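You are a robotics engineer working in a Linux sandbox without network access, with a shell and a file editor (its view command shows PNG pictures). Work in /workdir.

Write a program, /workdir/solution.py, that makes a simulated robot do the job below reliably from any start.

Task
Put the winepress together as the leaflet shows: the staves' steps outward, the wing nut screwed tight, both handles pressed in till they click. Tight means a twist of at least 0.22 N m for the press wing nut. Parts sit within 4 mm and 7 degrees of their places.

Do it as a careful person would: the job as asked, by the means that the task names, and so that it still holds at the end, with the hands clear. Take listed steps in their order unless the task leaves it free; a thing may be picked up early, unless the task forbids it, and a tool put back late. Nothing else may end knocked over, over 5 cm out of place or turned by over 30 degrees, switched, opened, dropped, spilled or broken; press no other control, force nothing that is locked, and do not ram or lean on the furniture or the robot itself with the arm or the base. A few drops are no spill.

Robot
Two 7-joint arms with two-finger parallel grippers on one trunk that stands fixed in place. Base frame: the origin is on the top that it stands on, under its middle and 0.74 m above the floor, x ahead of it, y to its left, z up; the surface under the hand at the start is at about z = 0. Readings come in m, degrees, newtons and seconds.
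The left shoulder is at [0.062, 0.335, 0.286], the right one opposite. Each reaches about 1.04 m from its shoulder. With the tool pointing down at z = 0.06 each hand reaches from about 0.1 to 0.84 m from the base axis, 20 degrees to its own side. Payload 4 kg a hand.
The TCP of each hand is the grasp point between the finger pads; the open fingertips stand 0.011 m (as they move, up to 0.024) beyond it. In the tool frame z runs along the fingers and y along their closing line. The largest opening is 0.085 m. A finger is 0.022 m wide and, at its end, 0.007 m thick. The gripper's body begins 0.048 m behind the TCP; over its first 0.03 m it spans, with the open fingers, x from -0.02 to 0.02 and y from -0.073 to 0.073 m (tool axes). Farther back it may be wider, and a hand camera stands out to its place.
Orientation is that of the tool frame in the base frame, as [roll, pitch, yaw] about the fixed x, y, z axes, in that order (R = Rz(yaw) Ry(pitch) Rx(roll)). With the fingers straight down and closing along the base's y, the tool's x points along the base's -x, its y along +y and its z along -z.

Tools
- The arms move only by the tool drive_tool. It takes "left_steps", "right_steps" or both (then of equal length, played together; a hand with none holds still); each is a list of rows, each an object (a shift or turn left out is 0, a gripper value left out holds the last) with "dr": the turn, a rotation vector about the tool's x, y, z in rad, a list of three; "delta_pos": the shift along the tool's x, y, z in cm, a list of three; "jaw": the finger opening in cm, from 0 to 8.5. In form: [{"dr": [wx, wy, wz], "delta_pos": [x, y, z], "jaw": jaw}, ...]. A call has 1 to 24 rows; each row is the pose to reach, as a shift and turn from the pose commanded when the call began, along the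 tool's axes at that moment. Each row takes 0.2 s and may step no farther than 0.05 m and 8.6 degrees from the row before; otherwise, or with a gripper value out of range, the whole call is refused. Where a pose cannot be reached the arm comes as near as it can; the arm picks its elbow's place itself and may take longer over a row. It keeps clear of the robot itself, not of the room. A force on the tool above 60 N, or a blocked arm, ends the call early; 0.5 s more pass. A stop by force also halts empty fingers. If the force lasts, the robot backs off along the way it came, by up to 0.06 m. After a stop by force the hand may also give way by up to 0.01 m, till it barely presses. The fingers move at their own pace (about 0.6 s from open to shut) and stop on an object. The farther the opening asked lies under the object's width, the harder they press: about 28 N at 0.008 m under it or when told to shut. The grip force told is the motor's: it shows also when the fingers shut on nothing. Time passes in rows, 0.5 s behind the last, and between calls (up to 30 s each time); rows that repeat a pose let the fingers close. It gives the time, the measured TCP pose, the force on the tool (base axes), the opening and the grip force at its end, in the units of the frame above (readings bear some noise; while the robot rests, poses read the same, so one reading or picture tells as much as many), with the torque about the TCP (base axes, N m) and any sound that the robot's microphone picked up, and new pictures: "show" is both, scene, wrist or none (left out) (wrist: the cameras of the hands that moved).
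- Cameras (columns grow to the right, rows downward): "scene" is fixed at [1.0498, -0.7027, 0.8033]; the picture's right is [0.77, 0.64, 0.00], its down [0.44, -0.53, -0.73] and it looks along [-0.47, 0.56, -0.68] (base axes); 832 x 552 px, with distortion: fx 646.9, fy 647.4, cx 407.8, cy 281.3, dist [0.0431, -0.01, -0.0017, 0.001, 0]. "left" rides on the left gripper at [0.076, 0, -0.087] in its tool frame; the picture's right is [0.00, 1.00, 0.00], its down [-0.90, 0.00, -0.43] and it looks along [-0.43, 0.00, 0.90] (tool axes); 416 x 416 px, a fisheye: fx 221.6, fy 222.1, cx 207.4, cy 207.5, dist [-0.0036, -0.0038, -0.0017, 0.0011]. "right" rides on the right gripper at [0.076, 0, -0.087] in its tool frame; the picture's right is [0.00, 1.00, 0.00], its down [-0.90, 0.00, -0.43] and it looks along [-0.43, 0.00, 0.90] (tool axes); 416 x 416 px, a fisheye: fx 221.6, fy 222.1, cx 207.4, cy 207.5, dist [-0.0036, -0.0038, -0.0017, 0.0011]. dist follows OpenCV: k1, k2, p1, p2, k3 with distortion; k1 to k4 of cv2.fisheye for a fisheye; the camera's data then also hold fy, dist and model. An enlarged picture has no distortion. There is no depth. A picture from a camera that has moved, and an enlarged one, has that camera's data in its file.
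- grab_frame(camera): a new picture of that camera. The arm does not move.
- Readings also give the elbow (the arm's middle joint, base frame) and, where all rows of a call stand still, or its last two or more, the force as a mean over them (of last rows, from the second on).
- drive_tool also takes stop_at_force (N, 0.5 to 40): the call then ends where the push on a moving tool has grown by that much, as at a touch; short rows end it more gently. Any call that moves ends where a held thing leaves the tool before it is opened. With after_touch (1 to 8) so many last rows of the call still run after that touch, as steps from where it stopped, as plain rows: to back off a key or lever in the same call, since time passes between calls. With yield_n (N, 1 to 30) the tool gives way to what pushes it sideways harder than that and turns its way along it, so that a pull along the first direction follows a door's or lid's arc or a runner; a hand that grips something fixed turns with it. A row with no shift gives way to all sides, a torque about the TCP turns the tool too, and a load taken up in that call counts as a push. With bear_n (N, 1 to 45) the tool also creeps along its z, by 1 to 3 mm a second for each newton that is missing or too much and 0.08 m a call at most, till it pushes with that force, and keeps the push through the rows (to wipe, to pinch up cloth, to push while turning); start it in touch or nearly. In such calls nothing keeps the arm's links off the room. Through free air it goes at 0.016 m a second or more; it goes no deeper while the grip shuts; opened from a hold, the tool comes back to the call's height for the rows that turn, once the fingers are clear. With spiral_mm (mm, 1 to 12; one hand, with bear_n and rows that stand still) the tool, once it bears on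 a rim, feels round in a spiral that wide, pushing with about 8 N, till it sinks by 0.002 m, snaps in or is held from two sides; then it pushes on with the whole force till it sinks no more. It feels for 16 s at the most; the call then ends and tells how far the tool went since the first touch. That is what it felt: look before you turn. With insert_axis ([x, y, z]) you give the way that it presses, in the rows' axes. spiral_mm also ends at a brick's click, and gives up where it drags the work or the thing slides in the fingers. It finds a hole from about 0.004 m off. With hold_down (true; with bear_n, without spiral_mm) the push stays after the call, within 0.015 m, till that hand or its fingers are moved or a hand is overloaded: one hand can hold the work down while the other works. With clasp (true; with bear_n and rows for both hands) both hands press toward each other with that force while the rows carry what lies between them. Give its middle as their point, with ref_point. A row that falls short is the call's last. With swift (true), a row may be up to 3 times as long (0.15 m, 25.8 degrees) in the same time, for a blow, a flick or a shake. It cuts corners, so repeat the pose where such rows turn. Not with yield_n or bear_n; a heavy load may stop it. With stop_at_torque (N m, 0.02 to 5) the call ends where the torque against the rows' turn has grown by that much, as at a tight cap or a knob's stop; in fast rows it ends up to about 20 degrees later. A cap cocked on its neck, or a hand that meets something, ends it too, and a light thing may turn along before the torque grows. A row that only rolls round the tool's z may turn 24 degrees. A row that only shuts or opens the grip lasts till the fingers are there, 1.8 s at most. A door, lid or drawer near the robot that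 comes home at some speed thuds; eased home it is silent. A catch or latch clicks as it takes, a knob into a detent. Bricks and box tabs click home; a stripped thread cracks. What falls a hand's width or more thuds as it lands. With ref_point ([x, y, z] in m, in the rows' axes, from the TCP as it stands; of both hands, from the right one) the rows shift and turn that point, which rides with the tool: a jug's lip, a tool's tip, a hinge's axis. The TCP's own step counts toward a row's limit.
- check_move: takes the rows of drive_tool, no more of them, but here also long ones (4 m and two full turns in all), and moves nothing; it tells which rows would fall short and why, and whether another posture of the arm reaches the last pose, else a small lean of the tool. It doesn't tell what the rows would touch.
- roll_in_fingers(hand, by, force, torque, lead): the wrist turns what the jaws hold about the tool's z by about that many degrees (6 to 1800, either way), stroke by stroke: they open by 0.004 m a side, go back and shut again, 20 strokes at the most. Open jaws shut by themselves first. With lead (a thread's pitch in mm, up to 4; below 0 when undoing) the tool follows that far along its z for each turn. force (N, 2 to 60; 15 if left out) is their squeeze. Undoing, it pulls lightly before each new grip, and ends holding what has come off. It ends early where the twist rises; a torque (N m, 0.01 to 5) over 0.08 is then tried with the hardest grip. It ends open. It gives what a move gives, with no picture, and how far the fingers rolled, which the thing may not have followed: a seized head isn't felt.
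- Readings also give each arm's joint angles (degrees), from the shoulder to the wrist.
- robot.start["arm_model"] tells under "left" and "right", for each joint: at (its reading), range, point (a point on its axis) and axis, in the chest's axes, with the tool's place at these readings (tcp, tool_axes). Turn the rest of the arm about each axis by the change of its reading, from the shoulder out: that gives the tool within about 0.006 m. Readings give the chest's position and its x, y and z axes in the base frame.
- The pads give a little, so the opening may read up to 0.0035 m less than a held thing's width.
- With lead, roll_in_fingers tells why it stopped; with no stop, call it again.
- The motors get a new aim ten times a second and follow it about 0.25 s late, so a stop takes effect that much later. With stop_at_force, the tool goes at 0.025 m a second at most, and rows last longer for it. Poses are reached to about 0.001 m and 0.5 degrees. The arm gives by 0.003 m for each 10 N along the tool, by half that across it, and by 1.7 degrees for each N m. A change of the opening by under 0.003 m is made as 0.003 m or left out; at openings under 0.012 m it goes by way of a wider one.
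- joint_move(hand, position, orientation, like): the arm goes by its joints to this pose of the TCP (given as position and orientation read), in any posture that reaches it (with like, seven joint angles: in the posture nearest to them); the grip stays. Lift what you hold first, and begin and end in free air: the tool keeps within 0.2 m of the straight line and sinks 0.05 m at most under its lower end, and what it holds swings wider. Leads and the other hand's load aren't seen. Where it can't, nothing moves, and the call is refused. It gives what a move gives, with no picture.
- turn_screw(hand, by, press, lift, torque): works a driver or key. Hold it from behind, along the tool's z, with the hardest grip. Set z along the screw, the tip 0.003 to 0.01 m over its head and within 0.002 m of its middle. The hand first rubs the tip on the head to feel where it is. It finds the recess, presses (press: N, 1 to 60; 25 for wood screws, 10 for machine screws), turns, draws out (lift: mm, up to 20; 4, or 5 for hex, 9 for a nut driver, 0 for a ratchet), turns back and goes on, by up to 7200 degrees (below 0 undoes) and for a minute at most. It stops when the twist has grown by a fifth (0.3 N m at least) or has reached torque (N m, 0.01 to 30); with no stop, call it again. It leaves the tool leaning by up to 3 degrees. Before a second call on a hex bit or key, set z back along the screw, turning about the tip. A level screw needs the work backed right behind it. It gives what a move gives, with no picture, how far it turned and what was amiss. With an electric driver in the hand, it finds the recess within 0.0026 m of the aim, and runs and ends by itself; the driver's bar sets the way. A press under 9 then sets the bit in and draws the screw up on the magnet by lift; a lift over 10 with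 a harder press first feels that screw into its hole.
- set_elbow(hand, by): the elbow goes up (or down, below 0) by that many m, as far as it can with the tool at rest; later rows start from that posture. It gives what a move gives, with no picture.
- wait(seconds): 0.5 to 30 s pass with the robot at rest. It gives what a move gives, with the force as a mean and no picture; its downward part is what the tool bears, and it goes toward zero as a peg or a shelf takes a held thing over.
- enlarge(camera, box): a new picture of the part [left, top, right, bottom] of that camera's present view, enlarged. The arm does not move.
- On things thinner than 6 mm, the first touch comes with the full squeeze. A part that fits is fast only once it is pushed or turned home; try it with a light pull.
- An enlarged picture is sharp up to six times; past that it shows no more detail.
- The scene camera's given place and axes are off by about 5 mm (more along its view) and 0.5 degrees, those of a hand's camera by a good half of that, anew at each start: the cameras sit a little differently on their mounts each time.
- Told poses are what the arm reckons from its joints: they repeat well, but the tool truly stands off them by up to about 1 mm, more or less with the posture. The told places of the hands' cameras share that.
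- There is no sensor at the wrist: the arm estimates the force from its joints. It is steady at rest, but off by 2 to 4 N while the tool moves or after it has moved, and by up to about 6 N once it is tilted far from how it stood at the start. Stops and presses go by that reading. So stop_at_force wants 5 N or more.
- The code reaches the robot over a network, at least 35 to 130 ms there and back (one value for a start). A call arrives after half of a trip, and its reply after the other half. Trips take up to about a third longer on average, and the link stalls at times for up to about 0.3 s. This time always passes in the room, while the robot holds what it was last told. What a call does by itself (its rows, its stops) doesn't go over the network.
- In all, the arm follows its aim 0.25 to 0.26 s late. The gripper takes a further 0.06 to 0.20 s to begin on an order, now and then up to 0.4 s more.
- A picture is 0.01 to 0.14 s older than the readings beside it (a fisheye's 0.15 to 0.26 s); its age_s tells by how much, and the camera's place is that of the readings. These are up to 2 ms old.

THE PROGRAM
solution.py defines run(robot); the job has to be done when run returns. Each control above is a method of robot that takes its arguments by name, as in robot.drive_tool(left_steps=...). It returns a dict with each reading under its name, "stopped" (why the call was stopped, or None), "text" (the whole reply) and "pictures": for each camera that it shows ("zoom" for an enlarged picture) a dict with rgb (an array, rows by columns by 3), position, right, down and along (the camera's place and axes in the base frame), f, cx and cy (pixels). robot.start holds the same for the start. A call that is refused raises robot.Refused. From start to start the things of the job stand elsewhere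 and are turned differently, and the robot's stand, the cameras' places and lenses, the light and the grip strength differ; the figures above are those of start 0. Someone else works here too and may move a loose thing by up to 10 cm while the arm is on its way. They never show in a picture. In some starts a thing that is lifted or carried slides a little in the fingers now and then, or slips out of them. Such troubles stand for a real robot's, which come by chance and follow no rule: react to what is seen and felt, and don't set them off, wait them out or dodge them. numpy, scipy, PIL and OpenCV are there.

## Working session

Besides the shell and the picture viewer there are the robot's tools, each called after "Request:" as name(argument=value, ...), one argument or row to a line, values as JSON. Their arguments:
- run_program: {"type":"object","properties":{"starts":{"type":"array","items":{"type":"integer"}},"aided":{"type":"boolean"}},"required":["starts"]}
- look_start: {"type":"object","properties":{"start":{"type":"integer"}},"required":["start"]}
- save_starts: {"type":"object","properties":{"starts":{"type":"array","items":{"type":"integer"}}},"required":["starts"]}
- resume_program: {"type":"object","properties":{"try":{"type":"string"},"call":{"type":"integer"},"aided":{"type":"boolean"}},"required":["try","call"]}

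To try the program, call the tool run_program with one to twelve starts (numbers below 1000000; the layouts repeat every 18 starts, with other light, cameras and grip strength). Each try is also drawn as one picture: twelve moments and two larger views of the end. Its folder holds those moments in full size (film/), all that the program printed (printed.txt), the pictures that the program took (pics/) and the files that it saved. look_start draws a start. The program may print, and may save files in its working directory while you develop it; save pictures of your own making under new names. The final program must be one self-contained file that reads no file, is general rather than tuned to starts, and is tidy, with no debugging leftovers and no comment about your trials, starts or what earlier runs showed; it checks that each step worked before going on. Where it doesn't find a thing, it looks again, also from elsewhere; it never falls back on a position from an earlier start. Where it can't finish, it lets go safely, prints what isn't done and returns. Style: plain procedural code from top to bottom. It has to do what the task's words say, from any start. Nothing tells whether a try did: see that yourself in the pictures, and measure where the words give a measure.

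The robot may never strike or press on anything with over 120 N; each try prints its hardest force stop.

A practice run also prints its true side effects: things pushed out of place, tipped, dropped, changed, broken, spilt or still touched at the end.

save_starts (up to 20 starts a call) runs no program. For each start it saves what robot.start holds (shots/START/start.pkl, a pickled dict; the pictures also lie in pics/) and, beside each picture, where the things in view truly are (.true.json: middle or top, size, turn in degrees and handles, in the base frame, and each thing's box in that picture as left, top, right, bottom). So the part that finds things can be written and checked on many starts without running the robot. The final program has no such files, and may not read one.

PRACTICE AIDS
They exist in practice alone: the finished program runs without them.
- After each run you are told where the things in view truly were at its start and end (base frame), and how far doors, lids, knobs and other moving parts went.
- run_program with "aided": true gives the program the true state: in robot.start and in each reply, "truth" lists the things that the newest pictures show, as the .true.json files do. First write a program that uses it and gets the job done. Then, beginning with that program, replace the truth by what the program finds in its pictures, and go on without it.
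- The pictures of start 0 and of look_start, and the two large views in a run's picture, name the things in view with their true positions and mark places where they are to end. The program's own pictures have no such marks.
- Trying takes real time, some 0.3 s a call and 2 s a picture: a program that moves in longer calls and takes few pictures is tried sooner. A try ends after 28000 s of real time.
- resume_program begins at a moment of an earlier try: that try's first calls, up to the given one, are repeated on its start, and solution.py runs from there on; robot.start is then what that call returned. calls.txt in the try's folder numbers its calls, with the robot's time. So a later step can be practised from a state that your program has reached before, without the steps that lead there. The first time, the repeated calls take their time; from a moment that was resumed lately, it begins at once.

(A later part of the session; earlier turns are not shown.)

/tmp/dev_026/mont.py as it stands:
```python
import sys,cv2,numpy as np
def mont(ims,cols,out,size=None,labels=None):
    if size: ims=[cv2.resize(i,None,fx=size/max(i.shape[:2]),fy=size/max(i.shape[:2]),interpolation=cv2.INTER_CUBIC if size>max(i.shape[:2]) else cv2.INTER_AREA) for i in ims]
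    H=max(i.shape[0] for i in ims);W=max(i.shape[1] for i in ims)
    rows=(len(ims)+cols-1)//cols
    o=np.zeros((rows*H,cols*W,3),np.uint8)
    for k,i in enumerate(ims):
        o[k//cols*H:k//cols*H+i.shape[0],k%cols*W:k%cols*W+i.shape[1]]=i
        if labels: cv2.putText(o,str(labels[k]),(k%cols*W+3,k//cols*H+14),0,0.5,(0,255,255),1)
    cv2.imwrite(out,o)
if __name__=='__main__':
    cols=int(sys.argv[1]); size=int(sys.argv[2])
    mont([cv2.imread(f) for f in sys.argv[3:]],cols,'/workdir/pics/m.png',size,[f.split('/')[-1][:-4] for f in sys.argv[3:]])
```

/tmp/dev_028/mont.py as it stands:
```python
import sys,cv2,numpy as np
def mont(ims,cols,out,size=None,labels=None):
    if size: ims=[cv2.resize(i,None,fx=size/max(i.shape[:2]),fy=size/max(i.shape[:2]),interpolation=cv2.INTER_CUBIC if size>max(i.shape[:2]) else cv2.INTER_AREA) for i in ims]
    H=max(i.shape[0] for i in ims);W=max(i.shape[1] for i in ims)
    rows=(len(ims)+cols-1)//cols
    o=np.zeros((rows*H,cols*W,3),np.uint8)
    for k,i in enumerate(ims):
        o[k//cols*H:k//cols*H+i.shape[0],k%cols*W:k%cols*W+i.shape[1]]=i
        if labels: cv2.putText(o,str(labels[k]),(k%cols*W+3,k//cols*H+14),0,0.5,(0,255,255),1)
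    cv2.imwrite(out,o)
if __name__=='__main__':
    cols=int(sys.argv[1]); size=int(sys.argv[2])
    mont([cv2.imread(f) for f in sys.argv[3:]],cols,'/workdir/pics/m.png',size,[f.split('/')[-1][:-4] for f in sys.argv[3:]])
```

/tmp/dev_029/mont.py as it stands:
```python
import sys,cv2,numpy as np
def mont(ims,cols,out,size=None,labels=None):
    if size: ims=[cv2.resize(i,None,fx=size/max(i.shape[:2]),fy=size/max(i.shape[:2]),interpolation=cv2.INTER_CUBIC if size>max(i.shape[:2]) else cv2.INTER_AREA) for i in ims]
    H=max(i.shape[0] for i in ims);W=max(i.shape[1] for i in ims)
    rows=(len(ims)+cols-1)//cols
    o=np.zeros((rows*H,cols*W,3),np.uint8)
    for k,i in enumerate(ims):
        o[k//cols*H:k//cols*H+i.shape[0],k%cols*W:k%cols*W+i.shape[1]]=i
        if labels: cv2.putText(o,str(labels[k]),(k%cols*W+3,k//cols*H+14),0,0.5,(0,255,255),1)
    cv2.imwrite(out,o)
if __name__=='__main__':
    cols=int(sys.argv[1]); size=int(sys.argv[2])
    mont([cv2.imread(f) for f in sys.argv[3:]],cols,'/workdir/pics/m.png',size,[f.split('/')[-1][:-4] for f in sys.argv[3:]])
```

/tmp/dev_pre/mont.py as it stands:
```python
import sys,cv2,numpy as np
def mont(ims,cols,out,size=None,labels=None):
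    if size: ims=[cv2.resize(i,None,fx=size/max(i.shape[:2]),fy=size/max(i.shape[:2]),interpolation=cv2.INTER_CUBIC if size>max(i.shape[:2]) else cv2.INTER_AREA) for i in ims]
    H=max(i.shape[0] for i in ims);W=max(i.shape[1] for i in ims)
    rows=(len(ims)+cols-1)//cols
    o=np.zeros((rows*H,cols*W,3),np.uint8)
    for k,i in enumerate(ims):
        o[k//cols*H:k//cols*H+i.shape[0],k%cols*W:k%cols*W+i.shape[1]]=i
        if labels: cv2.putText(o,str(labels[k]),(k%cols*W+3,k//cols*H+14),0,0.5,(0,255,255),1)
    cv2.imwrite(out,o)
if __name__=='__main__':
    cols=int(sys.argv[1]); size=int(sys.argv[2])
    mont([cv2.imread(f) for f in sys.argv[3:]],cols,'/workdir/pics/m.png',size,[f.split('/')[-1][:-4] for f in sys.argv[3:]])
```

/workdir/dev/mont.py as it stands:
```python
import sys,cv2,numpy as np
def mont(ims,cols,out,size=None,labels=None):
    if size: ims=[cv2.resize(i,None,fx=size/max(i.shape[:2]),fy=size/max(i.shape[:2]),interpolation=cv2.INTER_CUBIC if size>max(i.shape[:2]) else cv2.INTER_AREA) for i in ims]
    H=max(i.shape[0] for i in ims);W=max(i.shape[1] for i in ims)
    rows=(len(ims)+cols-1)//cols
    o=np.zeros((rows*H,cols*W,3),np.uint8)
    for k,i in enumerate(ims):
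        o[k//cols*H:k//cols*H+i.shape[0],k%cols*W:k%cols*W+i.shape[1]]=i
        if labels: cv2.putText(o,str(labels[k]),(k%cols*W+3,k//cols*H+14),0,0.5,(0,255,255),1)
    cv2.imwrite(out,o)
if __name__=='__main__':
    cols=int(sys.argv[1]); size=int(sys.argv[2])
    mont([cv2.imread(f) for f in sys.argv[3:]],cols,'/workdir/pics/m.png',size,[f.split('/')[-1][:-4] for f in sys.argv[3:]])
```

View /workdir/runs/031_start19/film.png

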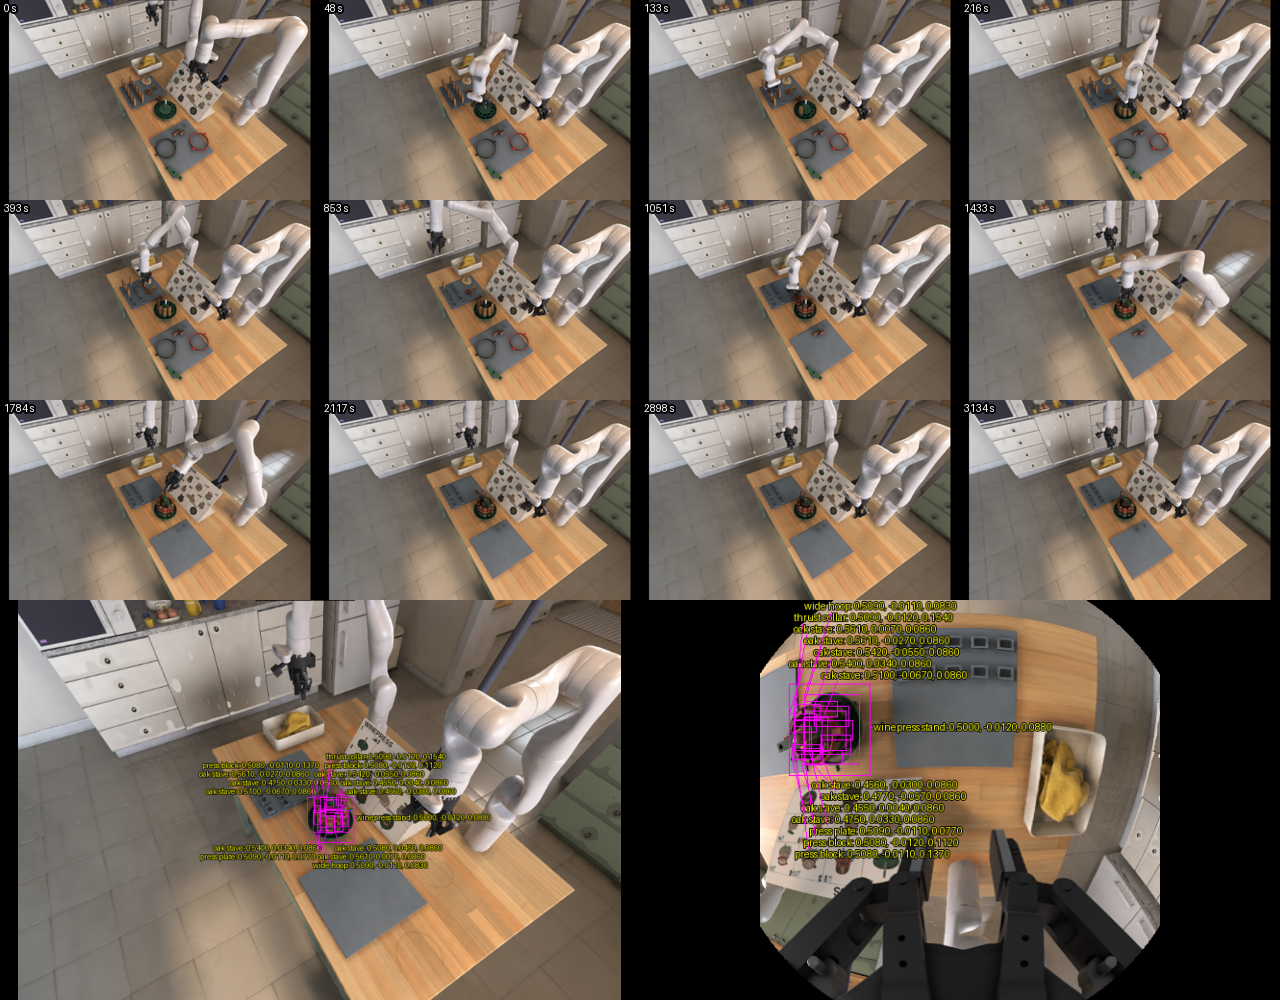

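```bash
cd /workdir; ls runs/031_start19 | grep -E "^d.*_1[67]_" | tr '\n' ' '; python3 dev/mont.py 5 330 $(ls runs/031_start19/d*_16_seat* | head -2) $(ls runs/031_start19/d*_17_* | head -18); grep -E "^  nut" runs/031_start19/log.txt
```

```text
d172_16_sight.jpg d173_16_sight.jpg d174_16_watch.jpg d175_16_watch.jpg d176_16_sight.jpg d177_16_watch.jpg d178_16_watch.jpg d179_16_watch.jpg d180_16_watch.jpg d181_16_watch.jpg d182_16_watch.jpg d183_16_seat.jpg d184_16_seat.jpg d185_17_sight.jpg d186_17_watch.jpg d187_17_watch.jpg d188_17_watch.jpg d189_17_watch.jpg d190_17_watch.jpg d191_17_watch.jpg d192_17_watch.jpg d193_17_seat.jpg d194_17_seat.jpg d195_17_seat.jpg d196_17_seat.jpg d197_17_seat.jpg d198_17_study_bad.jpg d199_17_study_bad.jpg d200_17_study_bad.jpg d201_17_sight.jpg d202_17_watch.jpg d203_17_watch.jpg d204_17_watch.jpg d205_17_watch.jpg d206_17_watch.jpg d207_17_watch.jpg d208_17_watch.jpg d209_17_seat.jpg d210_17_seat.jpg d211_17_seat.jpg d212_17_seat.jpg d213_17_seat.jpg d214_17_study_bad.jpg d215_17_study_bad.jpg d216_17_study_bad.jpg d217_17_sight.jpg d218_17_watch.jpg d219_17_watch.jpg d220_17_watch.jpg d221_17_watch.jpg d222_17_sight.jpg d223_17_watch.jpg d224_17_watch.jpg d225_17_watch.jpg d226_17_watch.jpg d227_17_watch.jpg d228_17_watch.jpg d229_17_watch.jpg d230_17_seat.jpg d231_17_seat.jpg d232_17_seat.jpg d233_17_seat.jpg d234_17_seat.jpg d235_17_study_bad.jpg d236_17_study_bad.jpg d237_17_study_bad.jpg   nut [1256s #686 3779r] [ -0.02   0.05 168.68] slip 0.2 stand [509.31 -12.23] -88.9 nut=0.95/346 stand=0.79/2830
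  nut [1275s #696 3834r] [  0.02   0.02 167.79] slip 0.0 stand [509.32 -12.28] -88.9 nut=0.96/348 stand=0.79/2829
  nut [1293s #706 3891r] [  0.04   0.1  166.87] slip -0.1 stand [509.13 -12.37] -88.9 nut=0.97/349 stand=0.79/2820
  nut [1310s #716 3943r] [  0.09   0.13 166.08] slip 0.1 stand [509.08 -12.23] -88.9 nut=0.94/348 stand=0.78/2819
  nut [1328s #726 3997r] [  0.06   0.06 165.15] slip 0.1 stand [508.69 -12.4 ] -88.9 nut=0.96/348 stand=0.79/2819
  nut [1345s #736 4056r] [  0.04   0.15 164.19] slip -0.1 stand [509.1  -12.46] -88.9 nut=0.95/348 stand=0.79/2827
  nut [1363s #746 4107r] [  0.06   0.1  163.36] slip 0.1 stand [509.13 -12.36] -88.9 nut=0.96/348 stand=0.79/2814
  nut [1382s #756 4164r] [  0.08   0.12 162.47] slip -0.0 stand [509.17 -12.01] -88.9 nut=0.95/344 stand=0.79/2804
  nut [1399s #766 4216r] [  0.08   0.17 161.6 ] slip -0.1 stand [508.64 -12.81] -88.9 nut=0.95/345 stand=0.80/2808
  nut [1417s #776 4265r] [  0.14   0.05 160.76] slip 0.0 stand [508.94 -12.35] -88.9 nut=0.96/348 stand=0.79/2824
  nut [1434s #786 4319r] [  0.1    0.18 159.8 ] slip -0.5 stand [509.16 -12.47] -88.9 nut=0.94/347 stand=0.78/2837
  nut [1493s #804 4585r] [ -0.06   0.06 158.78] slip 0.9 stand [509.16 -12.3 ] -88.9 nut=0.96/326 stand=0.79/2832
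  nut [1552s #843 4877r] [  0.53   0.25 159.06] slip 1.0 stand [509.04 -11.98] -88.9 nut=0.97/380 stand=0.81/2812
```

View /workdir/pics/m.png

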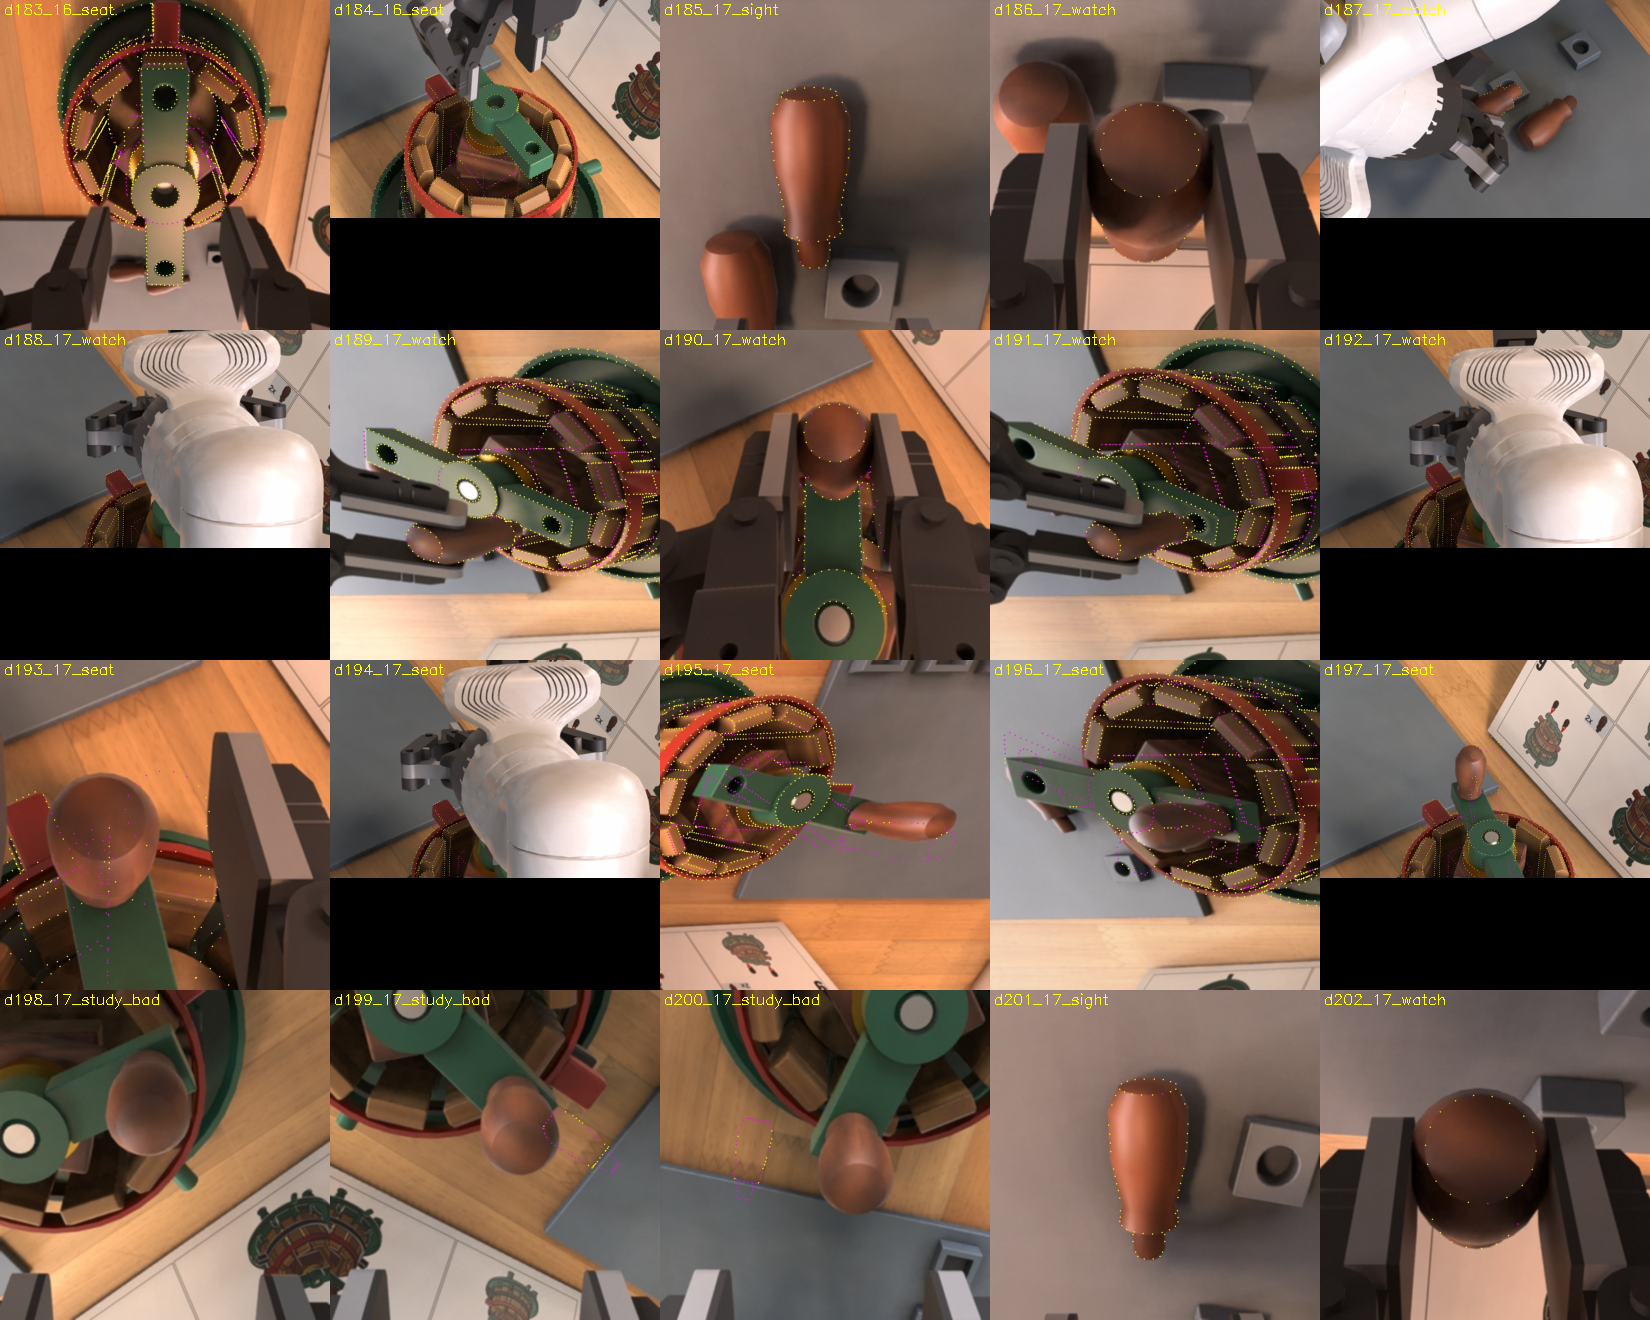

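```bash
cd /workdir; sed -n '/^== 18/,$p' runs/031_start23/log.txt | cut -c1-250 | head -90; python3 dev/mont.py 5 330 $(ls runs/031_start23/d*_18_* | head -20)
```

```text
== 18 handle [1179s #809 3360r]
  sight [1207s #812 3442r] True [2.89 0.9  7.13] [ 1.41 -1.98  0.74] z 16.1 tilt 84 0.98
  take [1207s #812 3443r] left [422.26 214.4   34.41] cost 2.4 crowd 0.0 lean 46,38 w 22 jaw 34 
  watch [1216s #819 3463r] [-1.06 -0.38  0.44] [ 0.08 -2.16  0.1 ] st [0. 0.] 0.0 handle=0.96/51
      [1218s #820 3466r] go l [448.2 185.7  66.2] F [ 1.4 -2.3 -1.9] Tz -0.29 o 0.0 stopped in row 4 (left hand): the held thing left the tool; 
Trying again: the handle slipped out of the fingers.
world [1226s #837 3523r]  {'handle': 1}
world [1226s #847 3628r]  {'handle': 1}
world [1226s #889 3812r] handle(215,156,12;-121,84|0.95) {}
  sight [1351s #892 3827r] False [0. 0. 0.] [0. 0. 0.] z 9.2 tilt 84 0.05
  study [1363s #903 3848r] [214.79 155.09  13.55] up [-0.98 -0.06  0.19] low 2.2 0.86
  take [1363s #903 3851r] left [196.91 139.1   30.26] cost 2.8 crowd 0.3 lean 49,30 w 22 jaw 34 
      [1375s #907 3866r] go l [198.5 142.1 258.2] F [0.8 0.1 3.2] Tz 0.08 o 0.0341 stops so far: 1, the hardest at 61 N stopped in row 4 (left hand): the force on the tool passed its limit at 61 N (the readings are from after the stop); 
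Trying again: the left arm was stopped: stopped in row 4 (left hand): the force on the tool passed its limit at 61 N (the readings are from after the stop); the commanded pose is now the measured one.
      [1376s #908 3868r] go l [198.  139.8 409.6] F [-1.1  0.7  1.4] Tz -0.31 o 0.0341 stops so far: 1, the hardest at 61 N
      [1382s #909 3876r] go l [439.2 306.4 409.6] F [-0.2 -0.9  0.2] Tz 0.05 o 0.0341 stops so far: 1, the hardest at 61 N
      [1383s #910 3878r] go l [460.  320.7 409.7] F [ 0.  -1.8  0.7] Tz -0.13 o 0.0341 stops so far: 1, the hardest at 61 N
      [1384s #911 3879r] go l [459.7 320.6 409.9] F [ 0.1 -1.8  0.5] Tz -0.14 o 0.0341 stops so far: 1, the hardest at 61 N
      [1390s #915 3891r] go l [233.8 172.2 409.1] F [ 0.  -0.4  0. ] Tz -0.12 o 0.0341 stops so far: 1, the hardest at 61 N
      [1392s #916 3894r] go l [234.  172.4 206.5] F [ 0.7 -0.5 -0.4] Tz 0.05 o 0.0341 stops so far: 1, the hardest at 61 N
  sight [1392s #917 3895r] False [0. 0. 0.] [0. 0. 0.] z 8.7 tilt 79 0.00
      [1394s #918 3897r] go l [227.  177.1 206.2] F [ 0.8 -0.9  0.6] Tz -0.15 o 0.04 stops so far: 1, the hardest at 61 N
      [1395s #919 3899r] go l [227.1 177.  206.2] F [ 0.9 -0.9  0.6] Tz -0.15 o 0.04 stops so far: 1, the hardest at 61 N
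      [1396s #921 3901r] go l [227.8 177.3 281.6] F [ 1.1 -1.9  0. ] Tz -0.09 o 0.04 stops so far: 1, the hardest at 61 N
      [1399s #922 3905r] go l [208.5 162.8 281.5] F [ 0.9  0.  -0.5] Tz 0.02 o 0.04 stops so far: 1, the hardest at 61 N
      [1400s #923 3906r] go l [208.5 162.7 281.5] F [ 1.6 -0.4  0. ] Tz -0.09 o 0.04 stops so far: 1, the hardest at 61 N
      [1401s #925 3908r] go l [208.7 162.5 297.2] F [0.1 0.6 0. ] Tz -0.02 o 0.04 stops so far: 1, the hardest at 61 N
      [1404s #926 3912r] go l [189.5 145.6 296.5] F [ 1.  -1.3 -1.3] Tz -0.09 o 0.04 stops so far: 1, the hardest at 61 N
      [1405s #927 3913r] go l [189.9 145.8 282.4] F [ 0.7  0.4 -0.4] Tz 0.01 o 0.04 stops so far: 1, the hardest at 61 N
  study [1405s #928 3929r] [214.15 155.61  13.3 ] up [-0.96  0.2   0.19] low 1.9 0.83
  take [1405s #928 3930r] left [196.22 139.61  29.91] cost 2.8 crowd 0.3 lean 49,30 w 22 jaw 34 
      [1421s #929 3954r] go l [190.  146.1 311.7] F [ 0.  -1.   0.4] Tz -0.07 o 0.04 stops so far: 1, the hardest at 61 N
      [1427s #930 3963r] go l [195.4 140.9 311.8] F [0.2 1.3 0.9] Tz -0.17 o 0.0341 stops so far: 1, the hardest at 61 N
      [1429s #931 3966r] go l [195.9 139.3 312.2] F [-0.2  1.5  1.8] Tz -0.08 o 0.0341 stops so far: 1, the hardest at 61 N
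      [1430s #932 3969r] go l [198.4 139.5 244.1] F [-0.8  1.5  5.5] Tz -0.06 o 0.0308 stops so far: 2, the hardest at 77 N stopped in row 4 (left hand): the force on the tool passed its limit at 77 N (the readings are from after the stop); 
Trying again: the left arm was stopped: stopped in row 4 (left hand): the force on the tool passed its limit at 77 N (the readings are from after the stop); the commanded pose is now the measured one.
      [1432s #933 3972r] go l [197.3 138.1 409.2] F [0.9 2.  1.4] Tz -0.29 o 0.0335 stops so far: 2, the hardest at 77 N
      [1437s #934 3980r] go l [439.7 306.2 409.3] F [1.6 0.  1.1] Tz 0.05 o 0.0335 stops so far: 2, the hardest at 77 N
      [1438s #935 3981r] go l [460.2 320.  409.7] F [ 0.5 -1.7 -0.5] Tz 0.1 o 0.0335 stops so far: 2, the hardest at 77 N
      [1439s #936 3983r] go l [459.9 319.8 409.8] F [ 0.4 -1.9 -0.5] Tz 0.1 o 0.0335 stops so far: 2, the hardest at 77 N
world [1439s #958 4047r]  {'handle': 1}
world [1439s #968 4078r]  {'handle': 1}
world [1439s #978 4184r]  {'handle': 1}
world [1439s #1020 4345r] handle(212,155,9;157,84|0.96) {}
      [1573s #1021 4353r] go l [231.4 172.  409.4] F [1.3 0.1 0.6] Tz -0.13 o 0.0335 stops so far: 2, the hardest at 77 N
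      [1575s #1022 4356r] go l [231.  172.3 200.5] F [ 0.5  0.1 -0.9] Tz 0.12 o 0.0335 stops so far: 2, the hardest at 77 N
  sight [1575s #1023 4356r] False [0. 0. 0.] [0. 0. 0.] z 6.2 tilt 84 0.00
      [1576s #1024 4358r] go l [231.6 172.1 201.3] F [1.4 0.4 0.2] Tz 0.05 o 0.0335 stops so far: 2, the hardest at 77 N
      [1578s #1025 4360r] go l [224.8 177.  201.3] F [ 1.6 -0.2 -1.4] Tz 0.05 o 0.0404 stops so far: 2, the hardest at 77 N
      [1578s #1026 4361r] go l [224.8 177.  201.2] F [ 1.5 -0.3 -1.5] Tz 0.06 o 0.0404 stops so far: 2, the hardest at 77 N
      [1580s #1028 4363r] go l [224.9 177.5 291.5] F [ 1.1 -1.2 -0.5] Tz 0.01 o 0.0404 stops so far: 2, the hardest at 77 N
      [1583s #1029 4366r] go l [204.7 163.3 291.3] F [-0.1 -0.7  0.2] Tz 0.16 o 0.0404 stops so far: 2, the hardest at 77 N
      [1584s #1030 4368r] go l [204.7 163.3 291.4] F [-0.2 -0.7  0.3] Tz 0.15 o 0.0404 stops so far: 2, the hardest at 77 N
      [1585s #1032 4370r] go l [204.9 164.  306.3] F [ 0.4  0.2 -1.2] Tz 0.02 o 0.0404 stops so far: 2, the hardest at 77 N
      [1588s #1033 4373r] go l [186.6 146.7 306.2] F [ 0.1 -0.7  0.1] Tz 0.0 o 0.0404 stops so far: 2, the hardest at 77 N
      [1588s #1034 4374r] go l [186.7 146.6 306.2] F [-1.2 -1.7  0.5] Tz -0.03 o 0.0404 stops so far: 2, the hardest at 77 N
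  study [1588s #1035 4376r] [214.3  155.84  12.47] up [-0.94 -0.35  0.06] low 2.4 0.86
  take [1588s #1035 4376r] left [196.13 139.96  29.94] cost 3.2 crowd 0.3 lean 49,38 w 22 jaw 34 
      [1596s #1036 4385r] go l [194.6 140.8 306.1] F [-1.   0.8  1. ] Tz 0.0 o 0.0335 stops so far: 2, the hardest at 77 N
      [1597s #1037 4387r] go l [196.7 139.7 306.3] F [-0.5 -0.1  0.9] Tz 0.02 o 0.0335 stops so far: 2, the hardest at 77 N
      [1599s #1038 4389r] go l [201.3 138.8 243.8] F [-0.8  2.8 -0.4] Tz -0.4 o 0.0335 stops so far: 3, the hardest at 77 N stopped in row 4 (left hand): the force on the tool passed its limit at 66 N (the readings are from after the stop); 
Trying again: the left arm was stopped: stopped in row 4 (left hand): the force on the tool passed its limit at 66 N (the readings are from after the stop); the commanded pose is now the measured one.
      [1600s #1039 4392r] go l [199.6 139.1 410.6] F [0.6 1.5 1. ] Tz 0.0 o 0.0335 stops so far: 3, the hardest at 77 N
      [1606s #1040 4399r] go l [440.7 305.9 409.9] F [ 1.8 -1.6  0.1] Tz 0.0 o 0.0335 stops so far: 3, the hardest at 77 N
      [1607s #1041 4400r] go l [460.2 320.2 409.9] F [ 1.6  0.  -0.8] Tz 0.21 o 0.0335 stops so far: 3, the hardest at 77 N
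      [1608s #1042 4401r] go l [460.  320.1 410. ] F [ 1.6  0.1 -0.8] Tz 0.21 o 0.0335 stops so far: 3, the hardest at 77 N
      [1614s #1046 4411r] go l [234.3 172.5 409.8] F [ 0.8 -1.3 -0.7] Tz -0.01 o 0.0335 stops so far: 3, the hardest at 77 N
      [1616s #1047 4413r] go l [233.9 172.1 204.5] F [ 0.8  0.2 -1. ] Tz 0.23 o 0.0335 stops so far: 3, the hardest at 77 N
  sight [1616s #1048 4414r] False [0. 0. 0.] [0. 0. 0.] z 10.8 tilt 86 0.00
      [1618s #1049 4417r] go l [226.9 178.  204.6] F [ 1.7 -0.8 -0.6] Tz 0.0 o 0.0404 stops so far: 3, the hardest at 77 N
      [1618s #1050 4418r] go l [227.1 177.9 204.6] F [ 1.7 -0.7 -0.7] Tz 0.0 o 0.0404 stops so far: 3, the hardest at 77 N
      [1620s #1052 4420r] go l [227.6 177.5 294.4] F [ 0.4 -0.6 -1.9] Tz 0.07 o 0.0404 stops so far: 3, the hardest at 77 N
      [1623s #1053 4423r] go l [207.7 163.8 294. ] F [ 1.3 -0.4  2. ] Tz 0.09 o 0.0404 stops so far: 3, the hardest at 77 N
      [1624s #1054 4425r] go l [207.7 163.9 294. ] F [ 1.7  0.4 -0.1] Tz 0.02 o 0.0404 stops so far: 3, the hardest at 77 N
      [1627s #1056 4429r] go l [188.9 146.4 294.5] F [-0.1  0.4 -0.1] Tz -0.11 o 0.0404 stops so far: 3, the hardest at 77 N
      [1628s #1057 4430r] go l [188.9 146.4 294.5] F [-0.1  0.4 -0.1] Tz -0.11 o 0.0404 stops so far: 3, the hardest at 77 N
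  study [1628s #1058 4433r] [214.18 155.99  12.3 ] up [-0.97 -0.24  0.05] low 2.3 0.85
  take [1628s #1058 4433r] left [195.85 140.08  29.8 ] cost 3.2 crowd 0.3 lean 49,37 w 22 jaw 34 
      [1630s #1059 4437r] go l [188.9 146.5 309.9] F [ 1.6 -0.2 -0.7] Tz 0.09 o 0.0404 stops so far: 3, the hardest at 77 N
      [1636s #1060 4443r] go l [194.4 140.7 310. ] F [0.2 1.6 0.4] Tz -0.04 o 0.0335 stops so far: 3, the hardest at 77 N
      [1638s #1061 4446r] go l [195.4 139.4 309.4] F [-0.5  0.6  0.8] Tz 0.15 o 0.0335 stops so far: 3, the hardest at 77 N
      [1639s #1062 4447r] go l [200.9 139.8 246.3] F [-0.5  0.2  0.5] Tz 0.02 o 0.0335 stops so far: 4, the hardest at 77 N stopped in row 4 (left hand): the force on the tool passed its limit at 62 N (the readings are from after the stop); 
Trying again: the left arm was stopped: stopped in row 4 (left hand): the force on the tool passed its limit at 62 N (the readings are from after the stop); the commanded pose is now the measured one.
      [1641s #1063 4450r] go l [200.9 138.2 410.2] F [-0.7  1.3  0. ] Tz 0.05 o 0.0335 stops so far: 4, the hardest at 77 N
      [1646s #1064 4457r] go l [439.6 305.3 411. ] F [ 1.6 -1.  -1.7] Tz 0.01 o 0.0335 stops so far: 4, the hardest at 77 N
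      [1647s #1065 4458r] go l [459.6 319.9 410.9] F [-0.2 -0.4 -0.1] Tz -0.05 o 0.0335 stops so far: 4, the hardest at 77 N
      [1648s #1066 4459r] go l [459.6 319.8 410.9] F [-0.2 -0.5  0. ] Tz -0.05 o 0.0335 stops so far: 4, the hardest at 77 N
      [1654s #1070 4470r] go l [233.3 172.4 410.6] F [ 0.8 -0.4  0.7] Tz 0.01 o 0.0335 stops so far: 4, the hardest at 77 N
      [1656s #1071 4473r] go l [233.5 173.2 204.1] F [ 1.2 -0.1 -0.2] Tz 0.08 o 0.0335 stops so far: 4, the hardest at 77 N
  sight [1656s #1072 4474r] False [0. 0. 0.] [0. 0. 0.] z 10.9 tilt 87 0.00
```

View /workdir/pics/m.png

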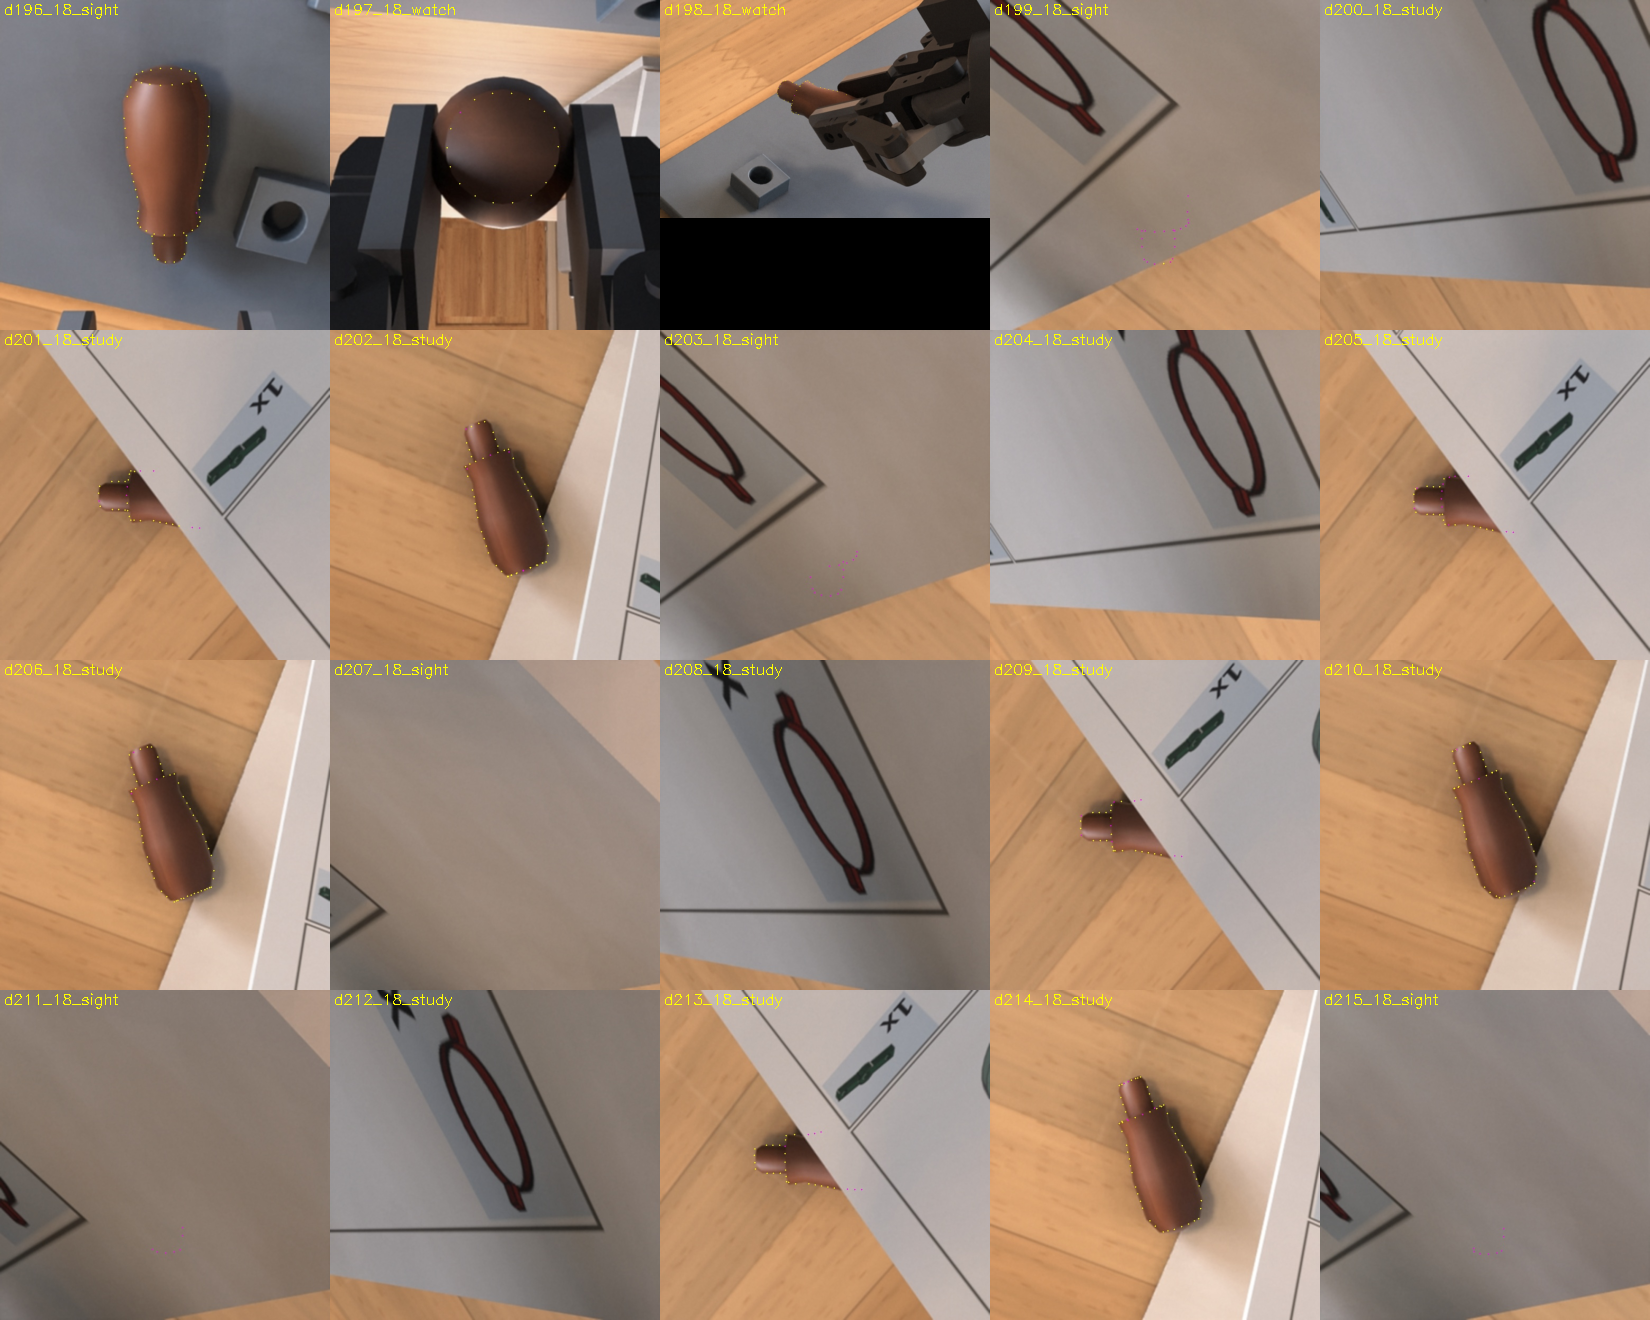

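```bash
cd /workdir; sed -n '/^== 10/,/^== 12/p' runs/031_start51/log.txt | cut -c1-250 | head -60; python3 - <<'EOF'
import cv2
a=cv2.imread('/workdir/runs/031_start51/final.jpg'); cv2.imwrite('/workdir/pics/m.png',a)
EOF
```

```text
== 10 wide [376s #292 1058r]
  sight [388s #298 1081r] True [ 0.06 -0.68 -0.14] [ 0.04 -0.03 -0.21] z 8.0 tilt 0 0.96
  take [388s #298 1082r] left [594.8  298.9   34.59] cost 0.6 crowd 0.0 lean 0,0 w 13 jaw 25 
      [399s #303 1104r] go l [594.8 299.   66.3] F [-0.1  0.3 -0.7] Tz 0.06 o 0.0 stopped in row 5 (left hand): the held thing left the tool; 
Trying again: the wide hoop slipped out of the fingers.
world [407s #312 1133r] wide(595,220,15;90,0|1.06) {}
  sight [419s #315 1158r] True [ 0.39 -0.68  0.49] [ 0.22 -0.21 -0.27] z 8.0 tilt 0 0.98
  take [419s #315 1158r] left [595.94 298.7   34.59] cost 0.6 crowd 0.0 lean 0,0 w 13 jaw 25 
  watch [430s #322 1187r] [-3.58 -0.64 -1.02] [0.71 4.65 0.02] st [0. 0.] 0.0 wide=0.70/386
  PUT BACK
  sight [439s #329 1220r] True [0.3  0.93 0.  ] [-0.    0.    0.31] z 8.0 tilt 0 0.97
  take [439s #329 1220r] left [595.8  299.63  34.59] cost 0.6 crowd 0.0 lean 0,0 w 13 jaw 25 
  watch [450s #336 1251r] [-2.97 -0.59 -1.24] [0.68 4.77 0.17] st [0. 0.] 0.0 wide=0.71/386
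  PUT BACK
  sight [460s #343 1287r] True [1.34 0.28 0.  ] [-0.   -0.    0.04] z 8.0 tilt 0 0.97
  take [460s #343 1287r] left [597.08 299.91  34.59] cost 0.6 crowd 0.0 lean 0,0 w 13 jaw 25 
  watch [471s #350 1320r] [-1.71 -0.32 -0.51] [0.04 0.67 0.12] st [0. 0.] 0.0 wide=0.64/385
  legs 111@40 129@159 129@189
  watch [481s #357 1351r] [ 2.59 -0.89 -0.14] [-0.12 -0.59 -0.9 ] st [0.06 0.63] -0.0 wide=0.85/556 stand=0.80/2546
  watch [482s #361 1363r] [-0.02  0.23 -0.03] [ 0.01  0.   -0.01] st [-0.28 -0.32] 0.0 wide=0.81/831 stand=0.83/3407
  push [490s #363 1386r] True [ 0.29 -0.75  0.68] F [-1.9  1.2  6. ] o 0.014 q [ 49  39   8  90  -6  51 -40]
  seat [492s #367 1396r] True [0.11 0.1  0.75] [-0.14 -0.4  -0.27] st [-0.25 -0.49] wide=0.77/291 stand=0.91/2295
== 11 narrow [492s #367 1396r]
  sight [498s #371 1414r] True [ 0.68 -0.24  0.05] [  0.08   0.32 179.02] z 8.0 tilt 0 0.88
  take [498s #371 1414r] left [502.61 366.04  34.58] cost 0.2 crowd 0.0 lean 0,0 w 14 jaw 26 
  watch [510s #378 1443r] [-1.39 -0.92  0.23] [-0.18  0.04 -0.04] st [0. 0.] 0.0 narrow=0.91/181
  legs 227@55 170@189
  watch [517s #384 1470r] [ 0.97  0.27 -0.61] [ 0.14 -0.1  -0.74] st [0.39 0.39] -0.1 narrow=0.88/487 stand=0.79/2599
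  watch [518s #388 1479r] [-0.33 -0.15 -0.51] [-0.03 -0.03  0.26] st [-0.13 -0.06] 0.0 narrow=0.85/514 stand=0.80/3279
  push [523s #390 1495r] True [ 0.64 -0.13  0.7 ] F [-0.7  1.4  4.4] o 0.014 q [ 41  52  17  56 -14  73 -27]
  seat [525s #394 1504r] True [-0.68 -0.03  0.91] [0.02 0.12 0.01] st [ 0.36 -0.53] narrow=0.90/286 stand=0.88/2044
== 12 plate [525s #394 1504r]
```

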